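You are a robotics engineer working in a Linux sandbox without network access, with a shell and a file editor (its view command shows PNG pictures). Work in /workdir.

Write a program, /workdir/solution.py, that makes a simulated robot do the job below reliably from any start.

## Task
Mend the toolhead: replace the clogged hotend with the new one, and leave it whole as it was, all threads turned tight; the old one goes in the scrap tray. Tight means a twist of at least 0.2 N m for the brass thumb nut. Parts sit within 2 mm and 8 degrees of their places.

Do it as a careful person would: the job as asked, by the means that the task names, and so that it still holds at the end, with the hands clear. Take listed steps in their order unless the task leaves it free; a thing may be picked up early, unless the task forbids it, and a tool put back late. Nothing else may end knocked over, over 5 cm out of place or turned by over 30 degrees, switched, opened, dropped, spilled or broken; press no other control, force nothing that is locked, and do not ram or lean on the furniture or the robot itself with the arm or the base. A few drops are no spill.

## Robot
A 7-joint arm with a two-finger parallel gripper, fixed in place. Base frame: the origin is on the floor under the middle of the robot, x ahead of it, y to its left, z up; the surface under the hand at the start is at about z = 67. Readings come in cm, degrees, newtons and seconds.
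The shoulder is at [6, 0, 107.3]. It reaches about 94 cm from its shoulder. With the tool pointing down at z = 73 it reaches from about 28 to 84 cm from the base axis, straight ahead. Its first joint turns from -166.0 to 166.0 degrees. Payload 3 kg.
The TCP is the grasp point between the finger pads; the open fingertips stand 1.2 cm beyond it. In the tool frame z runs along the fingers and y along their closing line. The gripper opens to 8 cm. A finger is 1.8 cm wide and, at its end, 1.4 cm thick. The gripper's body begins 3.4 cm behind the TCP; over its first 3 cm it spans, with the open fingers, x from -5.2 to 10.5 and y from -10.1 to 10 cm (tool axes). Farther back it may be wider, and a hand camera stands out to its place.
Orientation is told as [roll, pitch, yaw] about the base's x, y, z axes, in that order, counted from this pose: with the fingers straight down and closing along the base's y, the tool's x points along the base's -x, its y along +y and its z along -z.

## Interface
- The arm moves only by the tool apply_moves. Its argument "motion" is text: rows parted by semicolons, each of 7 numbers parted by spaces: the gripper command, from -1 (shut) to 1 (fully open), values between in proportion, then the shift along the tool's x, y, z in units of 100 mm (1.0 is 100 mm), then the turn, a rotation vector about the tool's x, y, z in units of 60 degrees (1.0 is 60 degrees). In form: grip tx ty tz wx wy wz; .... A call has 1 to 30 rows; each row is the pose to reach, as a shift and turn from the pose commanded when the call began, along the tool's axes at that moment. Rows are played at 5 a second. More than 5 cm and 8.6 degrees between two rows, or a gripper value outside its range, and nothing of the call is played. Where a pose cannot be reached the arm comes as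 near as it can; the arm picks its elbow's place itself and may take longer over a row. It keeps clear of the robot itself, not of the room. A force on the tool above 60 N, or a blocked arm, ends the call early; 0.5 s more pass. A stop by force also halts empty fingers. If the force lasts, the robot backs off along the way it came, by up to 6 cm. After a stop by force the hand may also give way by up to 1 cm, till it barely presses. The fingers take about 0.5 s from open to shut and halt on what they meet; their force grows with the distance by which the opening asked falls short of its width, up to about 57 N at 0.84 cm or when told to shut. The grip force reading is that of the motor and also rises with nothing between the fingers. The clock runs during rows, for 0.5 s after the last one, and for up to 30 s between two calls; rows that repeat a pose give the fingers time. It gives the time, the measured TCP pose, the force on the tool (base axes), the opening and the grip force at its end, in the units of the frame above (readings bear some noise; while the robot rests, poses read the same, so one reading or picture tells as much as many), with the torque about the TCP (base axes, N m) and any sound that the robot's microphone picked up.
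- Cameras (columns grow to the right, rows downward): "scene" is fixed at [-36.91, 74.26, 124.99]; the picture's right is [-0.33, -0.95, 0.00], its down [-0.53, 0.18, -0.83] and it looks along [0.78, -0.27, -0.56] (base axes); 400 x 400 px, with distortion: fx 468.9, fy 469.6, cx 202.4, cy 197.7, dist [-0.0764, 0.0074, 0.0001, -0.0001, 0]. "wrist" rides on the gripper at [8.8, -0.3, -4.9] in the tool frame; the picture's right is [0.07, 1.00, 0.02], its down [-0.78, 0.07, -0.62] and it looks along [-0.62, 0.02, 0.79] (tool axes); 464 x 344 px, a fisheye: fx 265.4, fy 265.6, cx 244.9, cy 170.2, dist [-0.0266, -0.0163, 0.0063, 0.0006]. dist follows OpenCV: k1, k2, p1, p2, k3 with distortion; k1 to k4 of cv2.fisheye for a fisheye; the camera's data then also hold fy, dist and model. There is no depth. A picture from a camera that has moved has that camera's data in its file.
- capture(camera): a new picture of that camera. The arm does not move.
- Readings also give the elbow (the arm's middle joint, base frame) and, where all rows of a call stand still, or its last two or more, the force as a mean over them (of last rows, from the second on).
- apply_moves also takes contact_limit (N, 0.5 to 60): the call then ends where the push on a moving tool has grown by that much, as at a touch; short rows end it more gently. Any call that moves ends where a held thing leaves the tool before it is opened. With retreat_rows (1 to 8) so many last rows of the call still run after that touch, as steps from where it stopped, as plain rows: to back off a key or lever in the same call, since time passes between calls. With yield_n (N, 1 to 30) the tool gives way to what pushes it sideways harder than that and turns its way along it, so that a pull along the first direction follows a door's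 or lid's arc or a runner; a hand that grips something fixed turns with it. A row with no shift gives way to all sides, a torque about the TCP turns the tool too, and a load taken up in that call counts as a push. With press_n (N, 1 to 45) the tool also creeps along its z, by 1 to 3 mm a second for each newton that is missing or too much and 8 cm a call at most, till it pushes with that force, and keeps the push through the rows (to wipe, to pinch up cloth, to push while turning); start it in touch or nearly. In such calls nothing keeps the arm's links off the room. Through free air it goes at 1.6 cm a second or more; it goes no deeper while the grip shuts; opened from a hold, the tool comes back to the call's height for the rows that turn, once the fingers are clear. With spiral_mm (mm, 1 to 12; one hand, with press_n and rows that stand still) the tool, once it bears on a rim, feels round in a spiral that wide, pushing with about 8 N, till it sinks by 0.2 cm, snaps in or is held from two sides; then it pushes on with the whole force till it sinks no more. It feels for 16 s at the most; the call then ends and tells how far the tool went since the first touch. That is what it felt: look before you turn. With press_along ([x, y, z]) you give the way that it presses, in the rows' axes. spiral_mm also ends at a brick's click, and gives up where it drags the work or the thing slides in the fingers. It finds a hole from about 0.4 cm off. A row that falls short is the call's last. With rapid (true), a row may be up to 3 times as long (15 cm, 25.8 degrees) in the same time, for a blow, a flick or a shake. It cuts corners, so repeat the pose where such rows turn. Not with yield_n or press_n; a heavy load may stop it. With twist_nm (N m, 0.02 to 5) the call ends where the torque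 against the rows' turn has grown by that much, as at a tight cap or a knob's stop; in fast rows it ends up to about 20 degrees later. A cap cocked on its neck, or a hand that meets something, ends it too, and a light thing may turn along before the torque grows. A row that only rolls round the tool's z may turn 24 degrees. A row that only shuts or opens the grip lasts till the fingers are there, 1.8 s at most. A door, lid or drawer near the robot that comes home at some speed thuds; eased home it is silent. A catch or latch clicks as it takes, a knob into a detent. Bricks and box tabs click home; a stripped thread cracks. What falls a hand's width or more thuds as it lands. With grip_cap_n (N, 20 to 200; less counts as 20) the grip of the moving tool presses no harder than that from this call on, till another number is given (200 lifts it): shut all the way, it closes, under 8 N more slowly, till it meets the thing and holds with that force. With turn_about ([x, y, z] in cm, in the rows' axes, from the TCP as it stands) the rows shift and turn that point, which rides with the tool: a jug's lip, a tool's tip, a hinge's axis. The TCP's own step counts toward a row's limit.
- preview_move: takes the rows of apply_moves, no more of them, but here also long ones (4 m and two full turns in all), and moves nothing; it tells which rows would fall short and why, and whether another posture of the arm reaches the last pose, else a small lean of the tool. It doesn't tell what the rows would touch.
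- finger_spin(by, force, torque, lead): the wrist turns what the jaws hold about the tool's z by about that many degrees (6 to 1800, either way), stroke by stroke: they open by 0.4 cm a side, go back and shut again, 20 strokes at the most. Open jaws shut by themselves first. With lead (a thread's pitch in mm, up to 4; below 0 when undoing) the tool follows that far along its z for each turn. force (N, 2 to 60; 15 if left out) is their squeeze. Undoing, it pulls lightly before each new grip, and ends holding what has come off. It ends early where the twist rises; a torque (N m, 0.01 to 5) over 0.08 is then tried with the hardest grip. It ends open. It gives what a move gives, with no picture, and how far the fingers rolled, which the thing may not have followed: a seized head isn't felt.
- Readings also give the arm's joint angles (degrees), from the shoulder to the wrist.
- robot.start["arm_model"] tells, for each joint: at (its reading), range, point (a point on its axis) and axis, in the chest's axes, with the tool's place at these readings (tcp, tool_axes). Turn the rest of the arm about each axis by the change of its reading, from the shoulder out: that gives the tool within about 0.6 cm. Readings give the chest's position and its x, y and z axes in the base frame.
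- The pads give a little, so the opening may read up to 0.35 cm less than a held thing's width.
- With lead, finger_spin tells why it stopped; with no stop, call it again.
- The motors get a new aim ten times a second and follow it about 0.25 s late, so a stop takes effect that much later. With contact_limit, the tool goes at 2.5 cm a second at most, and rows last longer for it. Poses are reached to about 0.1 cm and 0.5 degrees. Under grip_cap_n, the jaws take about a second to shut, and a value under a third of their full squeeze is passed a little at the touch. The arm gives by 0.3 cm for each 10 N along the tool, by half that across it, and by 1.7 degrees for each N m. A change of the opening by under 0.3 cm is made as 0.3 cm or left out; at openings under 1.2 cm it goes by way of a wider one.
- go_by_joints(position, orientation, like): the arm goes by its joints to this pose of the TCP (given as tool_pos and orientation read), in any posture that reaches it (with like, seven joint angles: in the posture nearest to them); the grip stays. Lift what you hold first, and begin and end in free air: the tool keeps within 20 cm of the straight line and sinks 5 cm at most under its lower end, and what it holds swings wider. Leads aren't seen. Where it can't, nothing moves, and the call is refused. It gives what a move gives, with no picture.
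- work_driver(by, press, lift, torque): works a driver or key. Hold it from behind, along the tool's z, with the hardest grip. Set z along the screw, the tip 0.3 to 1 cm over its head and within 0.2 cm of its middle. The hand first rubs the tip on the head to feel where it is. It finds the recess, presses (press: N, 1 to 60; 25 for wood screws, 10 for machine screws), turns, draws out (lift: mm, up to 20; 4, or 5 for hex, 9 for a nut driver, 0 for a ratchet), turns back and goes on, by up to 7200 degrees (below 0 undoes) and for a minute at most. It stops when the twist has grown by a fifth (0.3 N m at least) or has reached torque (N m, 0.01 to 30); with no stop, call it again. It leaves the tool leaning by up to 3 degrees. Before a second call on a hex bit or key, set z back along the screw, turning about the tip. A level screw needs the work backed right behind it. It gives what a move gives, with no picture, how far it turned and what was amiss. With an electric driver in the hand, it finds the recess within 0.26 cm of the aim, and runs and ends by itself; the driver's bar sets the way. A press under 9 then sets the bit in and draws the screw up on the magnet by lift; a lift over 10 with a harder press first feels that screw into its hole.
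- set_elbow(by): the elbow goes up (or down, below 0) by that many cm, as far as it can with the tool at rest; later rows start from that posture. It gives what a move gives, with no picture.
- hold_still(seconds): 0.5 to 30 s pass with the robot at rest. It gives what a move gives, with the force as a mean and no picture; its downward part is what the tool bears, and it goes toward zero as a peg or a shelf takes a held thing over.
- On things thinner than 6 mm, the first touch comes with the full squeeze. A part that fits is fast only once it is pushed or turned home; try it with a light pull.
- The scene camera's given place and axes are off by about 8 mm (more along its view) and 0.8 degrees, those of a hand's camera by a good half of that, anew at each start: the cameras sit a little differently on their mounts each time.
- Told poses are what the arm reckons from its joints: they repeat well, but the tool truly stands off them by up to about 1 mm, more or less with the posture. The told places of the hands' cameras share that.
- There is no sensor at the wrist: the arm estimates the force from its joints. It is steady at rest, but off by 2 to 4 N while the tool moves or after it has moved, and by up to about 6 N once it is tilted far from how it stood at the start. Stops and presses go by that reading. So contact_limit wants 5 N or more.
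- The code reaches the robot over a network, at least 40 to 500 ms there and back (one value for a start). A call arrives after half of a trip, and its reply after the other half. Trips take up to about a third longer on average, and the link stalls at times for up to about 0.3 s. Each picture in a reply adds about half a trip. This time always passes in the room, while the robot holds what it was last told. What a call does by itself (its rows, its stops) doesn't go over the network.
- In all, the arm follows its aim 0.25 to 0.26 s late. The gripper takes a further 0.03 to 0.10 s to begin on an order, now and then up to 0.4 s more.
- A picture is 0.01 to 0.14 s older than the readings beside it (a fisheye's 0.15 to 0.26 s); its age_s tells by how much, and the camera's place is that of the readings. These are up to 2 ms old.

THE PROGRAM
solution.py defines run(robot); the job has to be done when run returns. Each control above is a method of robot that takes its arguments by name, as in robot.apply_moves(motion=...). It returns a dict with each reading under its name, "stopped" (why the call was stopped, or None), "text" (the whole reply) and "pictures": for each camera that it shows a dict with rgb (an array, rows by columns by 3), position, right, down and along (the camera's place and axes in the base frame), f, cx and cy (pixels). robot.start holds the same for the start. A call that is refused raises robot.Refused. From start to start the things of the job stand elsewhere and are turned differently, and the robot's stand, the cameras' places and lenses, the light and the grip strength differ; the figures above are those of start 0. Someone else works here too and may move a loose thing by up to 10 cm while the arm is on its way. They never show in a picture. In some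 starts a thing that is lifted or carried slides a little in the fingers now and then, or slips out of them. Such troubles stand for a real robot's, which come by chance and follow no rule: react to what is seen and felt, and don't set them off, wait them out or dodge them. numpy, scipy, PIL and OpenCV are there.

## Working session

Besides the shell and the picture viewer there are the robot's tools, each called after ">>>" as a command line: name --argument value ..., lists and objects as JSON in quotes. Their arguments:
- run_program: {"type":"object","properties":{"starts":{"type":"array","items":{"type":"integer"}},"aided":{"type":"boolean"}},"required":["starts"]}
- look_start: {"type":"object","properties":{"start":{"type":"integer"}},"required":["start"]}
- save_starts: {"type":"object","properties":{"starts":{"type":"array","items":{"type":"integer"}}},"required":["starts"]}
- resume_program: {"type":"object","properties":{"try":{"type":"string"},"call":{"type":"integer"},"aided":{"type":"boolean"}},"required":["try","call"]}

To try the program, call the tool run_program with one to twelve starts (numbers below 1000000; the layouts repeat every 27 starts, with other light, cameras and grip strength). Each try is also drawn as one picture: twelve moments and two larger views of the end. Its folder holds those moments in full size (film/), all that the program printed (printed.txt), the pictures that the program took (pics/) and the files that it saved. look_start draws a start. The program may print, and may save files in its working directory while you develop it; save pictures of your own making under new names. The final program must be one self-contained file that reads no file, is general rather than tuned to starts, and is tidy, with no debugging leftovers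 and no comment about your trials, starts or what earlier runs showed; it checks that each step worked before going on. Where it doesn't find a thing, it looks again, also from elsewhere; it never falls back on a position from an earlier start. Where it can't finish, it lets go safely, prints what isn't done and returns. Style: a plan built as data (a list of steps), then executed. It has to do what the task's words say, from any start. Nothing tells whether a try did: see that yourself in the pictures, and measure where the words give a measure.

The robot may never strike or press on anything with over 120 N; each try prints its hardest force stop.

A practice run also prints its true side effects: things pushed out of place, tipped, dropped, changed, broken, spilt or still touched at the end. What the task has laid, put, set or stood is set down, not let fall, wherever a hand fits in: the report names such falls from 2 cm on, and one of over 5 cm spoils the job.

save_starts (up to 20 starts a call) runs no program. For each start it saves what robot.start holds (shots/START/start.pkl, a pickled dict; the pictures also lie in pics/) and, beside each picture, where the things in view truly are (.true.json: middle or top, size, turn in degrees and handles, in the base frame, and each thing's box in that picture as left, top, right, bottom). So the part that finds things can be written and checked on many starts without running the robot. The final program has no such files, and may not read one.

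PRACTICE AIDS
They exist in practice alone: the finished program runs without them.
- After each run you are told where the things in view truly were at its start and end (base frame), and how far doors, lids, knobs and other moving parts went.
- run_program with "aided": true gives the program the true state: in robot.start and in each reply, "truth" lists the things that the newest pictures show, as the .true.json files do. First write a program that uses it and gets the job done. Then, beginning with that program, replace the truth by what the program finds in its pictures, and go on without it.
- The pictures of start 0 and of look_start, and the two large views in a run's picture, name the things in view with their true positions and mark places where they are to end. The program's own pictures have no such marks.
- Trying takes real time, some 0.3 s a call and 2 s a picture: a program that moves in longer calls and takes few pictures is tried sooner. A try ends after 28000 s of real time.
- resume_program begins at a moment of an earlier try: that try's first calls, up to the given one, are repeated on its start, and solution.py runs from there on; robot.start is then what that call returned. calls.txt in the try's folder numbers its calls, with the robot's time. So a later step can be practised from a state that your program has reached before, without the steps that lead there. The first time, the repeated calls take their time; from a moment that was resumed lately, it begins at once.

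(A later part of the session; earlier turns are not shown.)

>>> run_program --starts '[3,238,200,201,202,203,204,205,206,207,208,209]' --aided true

```text
start 3: the program ran to its end; ended at 1112 s after 611 calls; force stops 0; side effects: none; picture: runs/037_start3/film.png
truly, at the start (base frame, cm): new hotend middle [5.3, 55.1, 74.3], turned -72.0 degrees; fan shroud middle [17.9, 67.4, 77.9], turned -42.0 degrees; brass thumb nut middle [14.0, 70.9, 78.7], turned 139.0 degrees; brass thumb nut middle [21.9, 63.8, 78.8], turned -3.0 degrees; clogged hotend middle [17.9, 67.3, 75.8], turned -42.0 degrees; scrap tray top [4.0, 78.1, 73.5], turned -41.0 degrees; red t-shirt middle [64.2, 28.5, 73.4], its own corners (two of the hem, then the upper outer ends) [[61.6, 2.4, 73.3], [38.4, 23.2, 73.4], [53.4, 52.3, 73.4], [88.9, 20.5, 73.4]], the middle of its top edge [76.6, 42.4, 73.3], 100% lying open
truly, at the end (base frame, cm): new hotend middle [17.9, 67.3, 75.8], turned -42.0 degrees; fan shroud middle [17.9, 67.4, 77.9], turned -42.0 degrees; brass thumb nut middle [14.0, 70.9, 78.6], turned -139.0 degrees; brass thumb nut middle [21.9, 63.8, 78.6], turned -38.0 degrees; clogged hotend middle [3.5, 78.4, 74.7], turned 140.0 degrees; scrap tray top [4.0, 78.2, 73.5], turned -41.0 degrees; scrap tray middle [4.0, 78.2, 74.5], turned -41.0 degrees; toolhead leaflet middle [27.8, 97.9, 86.3], turned -40.0 degrees; linear bearing middle [-14.3, 82.5, 74.3], turned -40.0 degrees; levelling wheel middle [-9.6, 89.9, 74.0], turned -67.0 degrees; linear bearing middle [-17.4, 78.7, 74.3], turned -40.0 degrees; bearing rest middle [-19.1, 83.3, 73.5], turned -40.0 degrees; levelling wheel middle [-8.1, 100.3, 74.0], turned -47.0 degrees;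 linear bearing middle [-20.8, 87.9, 74.3], turned -40.0 degrees; linear bearing middle [-23.9, 84.1, 74.3], turned -40.0 degrees
set the right nut aside: the arm has not got where it was sent
set the left nut aside: the arm has not got where it was sent
take off the shroud: the shroud has slipped out of the fingers
take off the shroud: the shroud has slipped out of the fingers
put the clogged hotend in the scrap tray: the clogged hotend has slipped out of the fingers
put the clogged hotend in the scrap tray: the clogged hotend is caught
put the clogged hotend in the scrap tray: the clogged hotend is caught
put the clogged hotend in the scrap tray: the clogged hotend has slipped out of the fingers
put the shroud back: the shroud has slipped out of the fingers
The right nut is tightened to about 0.55 N m.
The left nut is tightened to about 0.56 N m.
The toolhead is mended.

start 238: the program ran to its end; ended at 898 s after 520 calls; force stops 0; side effects: none; picture: runs/037_start238/film.png
truly, at the start (base frame, cm): new hotend middle [21.1, 56.1, 75.0], turned 43.0 degrees; fan shroud middle [20.1, 70.2, 78.7], turned -46.0 degrees; brass thumb nut middle [16.4, 74.0, 79.3], turned -46.0 degrees; brass thumb nut middle [23.8, 66.4, 79.4], turned -96.0 degrees; clogged hotend middle [20.1, 70.1, 76.5], turned -46.0 degrees; scrap tray top [6.4, 83.2, 74.2], turned -33.0 degrees
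truly, at the end (base frame, cm): new hotend middle [20.0, 70.1, 76.5], turned -46.0 degrees; fan shroud middle [20.2, 70.2, 78.6], turned -46.0 degrees; brass thumb nut middle [16.4, 74.0, 79.3], turned -31.0 degrees; brass thumb nut middle [23.8, 66.4, 79.3], turned 57.0 degrees; clogged hotend middle [6.5, 83.3, 75.4], turned -1.0 degrees; scrap tray top [6.4, 83.2, 74.2], turned -33.0 degrees; scrap tray middle [6.4, 83.2, 75.2], turned -33.0 degrees; toolhead leaflet middle [40.3, 86.5, 88.3], turned -26.0 degrees; levelling wheel middle [-5.3, 93.7, 74.8], turned -9.0 degrees; linear bearing middle [-15.0, 90.3, 75.1], turned -39.0 degrees; levelling wheel middle [2.1, 105.1, 74.8], turned -70.0 degrees; linear bearing middle [-17.9, 86.9, 75.1], turned -39.0 degrees; levelling wheel middle [-13.1, 100.5, 74.8], turned -96.0 degrees; bearing rest middle [-19.5, 91.1, 74.2], turned -39.0 degrees
set the left nut aside: the arm has not got where it was sent
set the left nut aside: the arm has not got where it was sent
put the clogged hotend in the scrap tray: the clogged hotend has slipped out of the fingers
put the clogged hotend in the scrap tray: the clogged hotend has slipped out of the fingers
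put the clogged hotend in the scrap tray: the fingers have not got hold of the clogged hotend
The right nut is tightened to about 0.53 N m.
The left nut is tightened to about 0.52 N m.
The toolhead is mended.

start 200: the program ran to its end; ended at 1153 s after 555 calls; force stops 0; side effects: none; picture: runs/037_start200/film.png
truly, at the start (base frame, cm): new hotend middle [39.2, 52.4, 65.4], turned 97.0 degrees; fan shroud middle [27.2, 51.5, 68.5], turned -50.0 degrees; brass thumb nut middle [24.3, 54.9, 69.2], turned 140.0 degrees; brass thumb nut middle [30.1, 48.1, 69.0], turned -50.0 degrees; clogged hotend middle [27.2, 51.5, 66.7], turned -50.0 degrees; scrap tray top [20.4, 63.8, 64.8], turned -51.0 degrees; linear bearing middle [-2.5, 61.6, 65.4], turned -47.0 degrees; linear bearing middle [0.5, 64.4, 65.4], turned -47.0 degrees; scrap tray middle [20.4, 63.8, 65.8], turned -51.0 degrees; bearing rest middle [-3.4, 65.5, 64.7], turned -47.0 degrees; linear bearing middle [-7.2, 66.6, 65.4], turned -47.0 degrees; linear bearing middle [-4.2, 69.4, 65.4], turned -47.0 degrees; levelling wheel middle [11.6, 74.3, 65.2], turned -3.0 degrees
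truly, at the end (base frame, cm): new hotend middle [27.2, 51.5, 66.7], turned 40.0 degrees; fan shroud middle [27.3, 51.6, 68.5], turned -50.0 degrees; brass thumb nut middle [24.3, 54.9, 69.0], turned 113.0 degrees; brass thumb nut middle [30.1, 48.1, 69.0], turned 31.0 degrees; clogged hotend middle [20.5, 64.0, 65.8], turned -50.0 degrees; scrap tray top [20.4, 63.8, 64.8], turned -51.0 degrees; scrap tray middle [20.4, 63.8, 65.8], turned -51.0 degrees; toolhead leaflet middle [44.3, 71.3, 77.2], turned -59.0 degrees; levelling wheel middle [11.6, 74.3, 65.2], turned -3.0 degrees; linear bearing middle [0.5, 64.4, 65.4], turned -47.0 degrees; linear bearing middle [-2.5, 61.6, 65.4], turned -47.0 degrees; levelling wheel middle [17.3, 82.1, 65.2], turned -58.0 degrees; bearing rest middle [-3.4, 65.5, 64.7], turned -47.0 degrees; linear bearing middle [-4.2, 69.4, 65.4], turned -47.0 degrees; linear bearing middle [-7.2, 66.6, 65.4], turned -47.0 degrees; levelling wheel middle [3.6, 80.6, 65.2], turned -44.0 degrees
set the left nut aside: the left nut has slipped out of the fingers
fit the new hotend: the new hotend has slipped out of the fingers
start the right nut: the right nut has slipped out of the fingers
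The right nut is tightened to about 0.54 N m.
start the left nut: the left nut has slipped out of the fingers
The left nut is tightened to about 0.49 N m.
The toolhead is mended.

start 201: the program ran to its end; ended at 1065 s after 569 calls; force stops 0; side effects: none; picture: runs/037_start201/film.png
truly, at the start (base frame, cm): new hotend middle [45.1, 48.8, 70.9], turned 36.0 degrees; fan shroud middle [59.1, 41.4, 74.4], turned -89.0 degrees; brass thumb nut middle [59.0, 46.5, 75.1], turned 0.0 degrees; brass thumb nut middle [59.2, 36.2, 75.2], turned -23.0 degrees; clogged hotend middle [59.1, 41.4, 72.3], turned -89.0 degrees; scrap tray top [57.8, 59.0, 70.1], turned -106.0 degrees
truly, at the end (base frame, cm): new hotend middle [59.0, 41.4, 72.3], turned -89.0 degrees; fan shroud middle [59.1, 41.4, 74.4], turned -89.0 degrees; brass thumb nut middle [59.0, 46.5, 75.1], turned -44.0 degrees; brass thumb nut middle [59.2, 36.2, 75.1], turned -136.0 degrees; clogged hotend middle [57.7, 59.0, 71.2], turned -60.0 degrees; scrap tray top [57.8, 59.0, 70.1], turned -106.0 degrees; scrap tray middle [57.8, 59.0, 71.0], turned -106.0 degrees; toolhead leaflet middle [82.3, 46.4, 82.7], turned -100.0 degrees; levelling wheel middle [58.8, 71.6, 70.5], turned -75.0 degrees; levelling wheel middle [70.3, 73.0, 70.5], turned -113.0 degrees; linear bearing middle [44.6, 75.3, 70.8], turned -91.0 degrees; linear bearing middle [39.8, 75.4, 70.8], turned -91.0 degrees; levelling wheel middle [59.9, 82.1, 70.5], turned -129.0 degrees; bearing rest middle [42.3, 78.9, 70.1], turned -91.0 degrees; levelling wheel middle [69.2, 82.0, 70.5], turned -118.0 degrees; linear bearing middle [44.7, 82.4, 70.8], turned -91.0 degrees
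set the left nut aside: the arm has not got where it was sent
set the left nut aside: the arm has not got where it was sent
take off the shroud: the shroud has slipped out of the fingers
fit the new hotend: the new hotend has slipped out of the fingers
fit the new hotend: the new hotend has slipped out of the fingers
put the shroud back: the shroud has slipped out of the fingers
The right nut is tightened to about 0.45 N m.
The left nut is tightened to about 0.43 N m.
The toolhead is mended.

start 202: the program ran to its end; ended at 1072 s after 615 calls; force stops 0; side effects: none; picture: runs/037_start202/film.png
truly, at the start (base frame, cm): new hotend middle [33.2, 47.4, 74.4], turned 66.0 degrees; fan shroud middle [22.7, 56.2, 78.1], turned -48.0 degrees; brass thumb nut middle [19.1, 60.1, 78.8], turned -48.0 degrees; brass thumb nut middle [26.3, 52.2, 78.8], turned 28.0 degrees; clogged hotend middle [22.6, 56.1, 75.9], turned -48.0 degrees; scrap tray top [14.7, 68.4, 73.6], turned -51.0 degrees; scrap tray middle [14.7, 68.4, 74.6], turned -51.0 degrees; linear bearing middle [-7.6, 69.1, 74.3], turned -64.0 degrees; linear bearing middle [-3.0, 71.3, 74.3], turned -64.0 degrees; bearing rest middle [-7.0, 73.7, 73.6], turned -64.0 degrees; linear bearing middle [-11.1, 76.2, 74.3], turned -64.0 degrees; linear bearing middle [-6.5, 78.4, 74.3], turned -64.0 degrees
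truly, at the end (base frame, cm): 
set the left nut aside: the arm has not got where it was sent
put the shroud back: the shroud has slipped out of the fingers
put the shroud back: the fingers have not got hold of the shroud
put the shroud back: the fingers have not got hold of the shroud
put the shroud back: the fingers have not got hold of the shroud
put the shroud back: the fingers have not got hold of the shroud
put the shroud back: the fingers have not got hold of the shroud
put the shroud back: the fingers have not got hold of the shroud
put the shroud back: the fingers have not got hold of the shroud
put the shroud back: the fingers have not got hold of the shroud
put the shroud back: the fingers have not got hold of the shroud
Not done: put the shroud back; start the right nut; tighten the right nut; start the left nut; tighten the left nut; check the finished toolhead

start 203: the program ran to its end; ended at 713 s after 527 calls; force stops 0; side effects: none; picture: runs/037_start203/film.png
truly, at the start (base frame, cm): new hotend middle [32.7, 57.6, 71.2], turned -169.0 degrees; fan shroud middle [48.0, 47.6, 74.8], turned -84.0 degrees; brass thumb nut middle [47.4, 52.8, 75.6], turned 23.0 degrees; brass thumb nut middle [48.6, 42.5, 75.6], turned 167.0 degrees; clogged hotend middle [48.0, 47.6, 72.7], turned -84.0 degrees; scrap tray top [47.2, 63.6, 70.5], turned -97.0 degrees
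truly, at the end (base frame, cm): new hotend middle [32.7, 57.6, 71.2], turned -169.0 degrees; fan shroud middle [48.0, 47.6, 74.8], turned -84.0 degrees; brass thumb nut middle [47.4, 52.8, 75.6], turned 23.0 degrees; brass thumb nut middle [48.6, 42.5, 75.6], turned 167.0 degrees; clogged hotend middle [48.0, 47.6, 72.7], turned -84.0 degrees; scrap tray top [47.2, 63.6, 70.5], turned -97.0 degrees; red t-shirt middle [56.2, -6.9, 70.3], its own corners (two of the hem, then the upper outer ends) [[38.0, -23.7, 70.2], [34.7, 5.5, 70.3], [63.5, 16.5, 70.4], [68.5, -28.1, 70.4]], the middle of its top edge [73.7, -4.9, 70.2], 100% lying open
find the toolhead: the toolhead is nowhere to be seen
find the toolhead: the toolhead is nowhere to be seen
find the toolhead: the toolhead is nowhere to be seen
find the toolhead: the toolhead is nowhere to be seen
find the toolhead: the toolhead is nowhere to be seen
find the toolhead: the toolhead is nowhere to be seen
find the toolhead: the toolhead is nowhere to be seen
find the toolhead: the toolhead is nowhere to be seen
find the toolhead: the toolhead is nowhere to be seen
find the toolhead: the toolhead is nowhere to be seen
Not done: find the toolhead; measure the toolhead; look over the bench; unscrew the right nut; set the right nut aside; unscrew the left nut; set the left nut aside; take off the shroud; put the clogged hotend in the scrap tray; fit the new hotend; put the shroud back; start the right nut; tighten the right nut; start the left nut; tighten the left nut; check the finished toolhead

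start 204: the program ran to its end; ended at 1228 s after 565 calls; force stops 0; side effects: none; picture: runs/037_start204/film.png
truly, at the start (base frame, cm): new hotend middle [37.7, 71.0, 68.2], turned 149.0 degrees; fan shroud middle [28.9, 66.7, 71.2], turned -43.0 degrees; brass thumb nut middle [25.7, 69.8, 71.8], turned 149.0 degrees; brass thumb nut middle [32.2, 63.6, 71.8], turned -43.0 degrees; clogged hotend middle [28.9, 66.7, 69.4], turned -43.0 degrees; scrap tray top [17.1, 71.7, 67.5], turned -38.0 degrees
truly, at the end (base frame, cm): new hotend middle [28.9, 66.7, 69.4], turned -44.0 degrees; fan shroud middle [28.9, 66.7, 71.2], turned -44.0 degrees; brass thumb nut middle [25.7, 69.8, 71.8], turned -146.0 degrees; brass thumb nut middle [32.2, 63.6, 71.8], turned 118.0 degrees; clogged hotend middle [15.0, 73.7, 68.5], turned -37.0 degrees; scrap tray top [17.1, 71.8, 67.5], turned -38.0 degrees; scrap tray middle [17.1, 71.8, 68.5], turned -38.0 degrees; levelling wheel middle [6.9, 90.5, 68.0], turned -32.0 degrees; toolhead leaflet middle [54.9, 81.3, 80.6], turned -45.0 degrees; linear bearing middle [-2.8, 81.5, 68.3], turned -29.0 degrees; linear bearing middle [-4.8, 77.7, 68.3], turned -29.0 degrees; levelling wheel middle [11.3, 100.0, 68.0], turned -1.0 degrees; bearing rest middle [-7.2, 81.5, 67.5], turned -29.0 degrees; levelling wheel middle [4.1, 100.0, 68.0], turned -43.0 degrees; levelling wheel middle [-2.3, 95.1, 68.0], turned -58.0 degrees; linear bearing middle [-9.6, 85.3, 68.3], turned -29.0 degrees
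set the right nut aside: the right nut has slipped out of the fingers
set the left nut aside: the left nut has slipped out of the fingers
put the clogged hotend in the scrap tray: the clogged hotend has slipped out of the fingers
put the shroud back: the shroud has slipped out of the fingers
The right nut is tightened to about 0.54 N m.
The left nut is tightened to about 0.53 N m.
The toolhead is mended.

start 205: the program ran to its end; ended at 1160 s after 667 calls; force stops 0; side effects: none; picture: runs/037_start205/film.png
truly, at the start (base frame, cm): new hotend middle [12.0, 67.2, 67.5], turned 25.0 degrees; fan shroud middle [25.8, 66.9, 70.5], turned -50.0 degrees; brass thumb nut middle [23.0, 70.3, 71.2], turned 47.0 degrees; brass thumb nut middle [28.6, 63.5, 71.2], turned 124.0 degrees; clogged hotend middle [25.7, 66.9, 68.7], turned -50.0 degrees; scrap tray top [14.2, 79.9, 66.9], turned -39.0 degrees
truly, at the end (base frame, cm): new hotend middle [25.8, 66.8, 68.7], turned -50.0 degrees; fan shroud middle [25.8, 67.0, 70.5], turned -51.0 degrees; brass thumb nut middle [23.0, 70.3, 71.1], turned 137.0 degrees; brass thumb nut middle [28.6, 63.5, 71.1], turned -119.0 degrees; clogged hotend middle [11.8, 81.5, 67.9], turned -45.0 degrees; scrap tray top [11.9, 81.8, 66.9], turned -43.0 degrees; scrap tray middle [11.9, 81.8, 67.8], turned -43.0 degrees; toolhead leaflet middle [42.8, 82.5, 78.7], turned -53.0 degrees; levelling wheel middle [11.1, 91.4, 67.3], turned -42.0 degrees; linear bearing middle [-3.5, 81.6, 67.6], turned -70.0 degrees; levelling wheel middle [3.8, 91.0, 67.3], turned -38.0 degrees; linear bearing middle [-7.3, 80.3, 67.6], turned -70.0 degrees; bearing rest middle [-6.7, 84.6, 66.9], turned -70.0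 degrees; linear bearing middle [-6.0, 88.9, 67.6], turned -70.0 degrees; levelling wheel middle [2.8, 97.7, 67.3], turned -78.0 degrees; linear bearing middle [-9.9, 87.5, 67.6], turned -70.0 degrees
set the right nut aside: the right nut has slipped out of the fingers
set the left nut aside: the left nut has slipped out of the fingers
set the left nut aside: the left nut has slipped out of the fingers
put the clogged hotend in the scrap tray: the clogged hotend has slipped out of the fingers
put the clogged hotend in the scrap tray: the clogged hotend is no longer where it was
put the clogged hotend in the scrap tray: there is no room for the fingers at the clogged hotend
put the shroud back: the shroud has slipped out of the fingers
put the shroud back: there is no room for the fingers at the shroud
The right nut is tightened to about 0.37 N m.
The left nut is tightened to about 0.36 N m.
The toolhead is mended.

start 206: the program ran to its end; ended at 889 s after 493 calls; force stops 0; side effects: none; picture: runs/037_start206/film.png
truly, at the start (base frame, cm): new hotend middle [25.4, 66.1, 79.4], turned -47.0 degrees; fan shroud middle [17.2, 58.8, 82.8], turned -46.0 degrees; brass thumb nut middle [13.7, 62.4, 83.5], turned -46.0 degrees; brass thumb nut middle [20.8, 55.2, 83.6], turned 59.0 degrees; clogged hotend middle [17.2, 58.7, 80.8], turned -46.0 degrees; scrap tray top [2.8, 71.0, 78.6], turned -64.0 degrees
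truly, at the end (base frame, cm): new hotend middle [17.1, 58.7, 80.8], turned -46.0 degrees; fan shroud middle [17.2, 58.8, 82.8], turned -46.0 degrees; brass thumb nut middle [5.6, 65.6, 79.5], turned -169.0 degrees; brass thumb nut middle [20.8, 55.2, 83.5], turned -14.0 degrees; clogged hotend middle [2.1, 71.6, 79.8], turned -48.0 degrees; scrap tray top [2.7, 71.3, 78.6], turned -63.0 degrees; scrap tray middle [2.7, 71.3, 79.7], turned -63.0 degrees; levelling wheel middle [-7.6, 80.8, 79.1], turned -92.0 degrees; levelling wheel middle [0.1, 85.8, 79.1], turned 7.0 degrees; levelling wheel middle [-13.2, 88.3, 79.1], turned -20.0 degrees; toolhead leaflet middle [28.3, 86.0, 93.5], turned -43.0 degrees; linear bearing middle [-22.9, 77.0, 79.4], turned -81.0 degrees; linear bearing middle [-24.2, 84.6, 79.4], turned -81.0 degrees; bearing rest middle [-26.0, 80.4, 78.6], turned -81.0 degrees; linear bearing middle [-27.9, 76.2, 79.4], turned -81.0 degrees; levelling wheel middle [-12.1, 101.4, 79.1], turned -49.0 degrees
set the right nut aside: the arm has not got where it was sent
fit the new hotend: the new hotend has slipped out of the fingers
start the right nut: the right nut has slipped out of the fingers
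The right nut is tightened to about 0.53 N m.
start the left nut: the left nut has slipped out of the fingers
start the left nut: there is no room for the fingers at the left nut
start the left nut: there is no room for the fingers at the left nut
start the left nut: there is no room for the fingers at the left nut
start the left nut: there is no room for the fingers at the left nut
start the left nut: there is no room for the fingers at the left nut
start the left nut: there is no room for the fingers at the left nut
start the left nut: there is no room for the fingers at the left nut
start the left nut: there is no room for the fingers at the left nut
start the left nut: there is no room for the fingers at the left nut
Not done: start the left nut; tighten the left nut; check the finished toolhead

start 207: the program ran to its end; ended at 969 s after 534 calls; force stops 0; side effects: none; picture: runs/037_start207/film.png
truly, at the start (base frame, cm): new hotend middle [36.4, 70.9, 70.6], turned -94.0 degrees; fan shroud middle [26.2, 66.3, 74.0], turned -45.0 degrees; brass thumb nut middle [22.6, 69.8, 74.8], turned -13.0 degrees; brass thumb nut middle [29.7, 62.8, 74.8], turned -73.0 degrees; clogged hotend middle [26.1, 66.3, 72.0], turned -45.0 degrees; scrap tray top [15.9, 78.5, 69.9], turned -44.0 degrees
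truly, at the end (base frame, cm): new hotend middle [26.1, 66.3, 72.0], turned -45.0 degrees; fan shroud middle [26.2, 66.4, 74.0], turned -45.0 degrees; brass thumb nut middle [9.4, 74.3, 70.7], turned 49.0 degrees; brass thumb nut middle [29.7, 62.8, 74.7], turned -52.0 degrees; clogged hotend middle [11.4, 81.4, 71.0], turned -37.0 degrees; scrap tray top [13.1, 81.2, 69.9], turned -46.0 degrees; scrap tray middle [13.1, 81.2, 70.9], turned -46.0 degrees; levelling wheel middle [5.7, 86.6, 70.3], turned -51.0 degrees; levelling wheel middle [11.5, 93.1, 70.3], turned -62.0 degrees; linear bearing middle [-7.0, 78.1, 70.6], turned -89.0 degrees; linear bearing middle [-7.1, 85.3, 70.6], turned -89.0 degrees; levelling wheel middle [-3.3, 95.4, 70.3], turned -48.0 degrees; levelling wheel middle [5.6, 102.4, 70.3], turned -17.0 degrees; bearing rest middle [-9.2, 81.7, 69.8], turned -89.0 degrees; linear bearing middle [-11.4, 85.2, 70.6], turned -89.0 degrees; toolhead leaflet middle [43.0, 90.8, 81.6], turned -47.0 degrees
set the left nut aside: the arm has not got where it was sent
put the clogged hotend in the scrap tray: the clogged hotend has slipped out of the fingers
put the clogged hotend in the scrap tray: the fingers have not got hold of the clogged hotend
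put the clogged hotend in the scrap tray: the clogged hotend has slipped out of the fingers
put the clogged hotend in the scrap tray: there is no room for the fingers at the clogged hotend
The right nut is tightened to about 0.65 N m.
start the left nut: the left nut has slipped out of the fingers
start the left nut: there is no room for the fingers at the left nut
start the left nut: there is no room for the fingers at the left nut
start the left nut: there is no room for the fingers at the left nut
start the left nut: there is no room for the fingers at the left nut
start the left nut: there is no room for the fingers at the left nut
start the left nut: there is no room for the fingers at the left nut
start the left nut: there is no room for the fingers at the left nut
start the left nut: there is no room for the fingers at the left nut
start the left nut: there is no room for the fingers at the left nut
Not done: start the left nut; tighten the left nut; check the finished toolhead

start 208: the program ran to its end; ended at 1909 s after 952 calls; force stops 0; side effects: none; picture: runs/037_start208/film.png
truly, at the start (base frame, cm): new hotend middle [35.1, 54.3, 74.8], turned -161.0 degrees; fan shroud middle [23.5, 64.8, 78.3], turned -40.0 degrees; brass thumb nut middle [19.6, 68.1, 79.0], turned -40.0 degrees; brass thumb nut middle [27.5, 61.5, 79.0], turned -40.0 degrees; clogged hotend middle [23.5, 64.8, 76.2], turned -40.0 degrees; scrap tray top [10.1, 76.8, 74.0], turned -53.0 degrees; scrap tray middle [10.1, 76.8, 75.1], turned -53.0 degrees
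truly, at the end (base frame, cm): new hotend middle [23.5, 64.7, 76.2], turned -40.0 degrees; fan shroud middle [23.5, 64.9, 78.3], turned -40.0 degrees; brass thumb nut middle [19.6, 68.1, 79.0], turned 49.0 degrees; brass thumb nut middle [27.5, 61.5, 79.0], turned 122.0 degrees; clogged hotend middle [10.1, 76.9, 75.2], turned -40.0 degrees; scrap tray top [10.1, 76.9, 74.0], turned -53.0 degrees; scrap tray middle [10.1, 76.9, 75.1], turned -53.0 degrees; levelling wheel middle [-0.5, 83.3, 74.5], turned -68.0 degrees; toolhead leaflet middle [37.7, 93.0, 86.8], turned -32.0 degrees; linear bearing middle [-11.4, 73.5, 74.9], turned -78.0 degrees; levelling wheel middle [-8.2, 87.8, 74.5], turned -9.0 degrees; linear bearing middle [-13.0, 81.2, 74.9], turned -78.0 degrees; bearing rest middle [-14.7, 76.9, 74.0], turned -78.0 degrees; linear bearing middle [-16.3, 72.5, 74.9], turned -78.0 degrees; levelling wheel middle [-3.6, 95.9, 74.5], turned -99.0 degrees; linear bearing middle [-18.0, 80.2, 74.9], turned -78.0 degrees
set the left nut aside: the arm has not got where it was sent
put the shroud back: the shroud is no longer where it was
start the right nut: the right nut has slipped out of the fingers
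start the right nut: the right nut has slipped out of the fingers
The right nut is tightened to about 0.32 N m.
start the left nut: the left nut has slipped out of the fingers
start the left nut: the left nut has slipped out of the fingers
start the left nut: the left nut has slipped out of the fingers
start the left nut: the left nut has not gone into its place
The left nut is tightened to about 0.52 N m.
The toolhead is mended.

start 209: the program ran to its end; ended at 1382 s after 683 calls; force stops 0; side effects: none; picture: runs/037_start209/film.png
truly, at the start (base frame, cm): new hotend middle [42.8, 60.4, 75.0], turned -124.0 degrees; fan shroud middle [30.5, 59.6, 78.3], turned -47.0 degrees; brass thumb nut middle [27.2, 63.2, 78.9], turned -47.0 degrees; brass thumb nut middle [33.8, 56.1, 78.9], turned -47.0 degrees; clogged hotend middle [30.5, 59.6, 76.3], turned -47.0 degrees; scrap tray top [17.5, 71.7, 74.3], turned -37.0 degrees
truly, at the end (base frame, cm): new hotend middle [30.5, 59.5, 76.3], turned -47.0 degrees; fan shroud middle [30.5, 59.6, 78.3], turned -47.0 degrees; brass thumb nut middle [27.2, 63.2, 78.9], turned 162.0 degrees; brass thumb nut middle [33.8, 56.1, 78.9], turned -114.0 degrees; clogged hotend middle [17.5, 71.7, 75.4], turned -50.0 degrees; scrap tray top [17.5, 71.9, 74.3], turned -37.0 degrees; scrap tray middle [17.5, 71.9, 75.3], turned -37.0 degrees; linear bearing middle [3.0, 75.6, 75.1], turned -36.0 degrees; linear bearing middle [0.3, 72.0, 75.1], turned -36.0 degrees; toolhead leaflet middle [55.8, 73.2, 88.4], turned -41.0 degrees; levelling wheel middle [9.9, 84.9, 74.8], turned -101.0 degrees; bearing rest middle [-1.5, 76.0, 74.2], turned -36.0 degrees; linear bearing middle [-3.3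, 80.2, 75.1], turned -36.0 degrees; linear bearing middle [-5.9, 76.5, 75.1], turned -36.0 degrees; levelling wheel middle [13.6, 95.8, 74.8], turned -70.0 degrees; levelling wheel middle [-1.5, 91.0, 74.8], turned -35.0 degrees
set the right nut aside: the arm has not got where it was sent
set the left nut aside: the arm has not got where it was sent
take off the shroud: the shroud has slipped out of the fingers
start the right nut: the right nut has slipped out of the fingers
The right nut is tightened to about 0.49 N m.
start the left nut: the left nut has slipped out of the fingers
start the left nut: the left nut is no longer where it was
start the left nut: the left nut has slipped out of the fingers
The left nut is tightened to about 0.52 N m.
The toolhead is mended.
```

```bash
cd /workdir && ls && ls runs | tail -20 && wc -l src/*
```

```text
__pycache__
dev
pics
runs
shots
solution.py
src
src_ctx5
src_ctx6
start0
036_start1
036_start238
036_start24
036_start25
036_start3
036_start555
036_start563
036_start8
037_start200
037_start201
037_start202
037_start203
037_start204
037_start205
037_start206
037_start207
037_start208
037_start209
037_start238
037_start3
   63 src/10_geometry.py
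  189 src/20_shapes.py
  135 src/30_camera.py
   98 src/40_finding.py
  131 src/45_parts.py
  216 src/47_scene.py
  180 src/50_arm.py
  254 src/60_handler.py
  285 src/70_job.py
   46 src/80_plan.py
 1597 total
```

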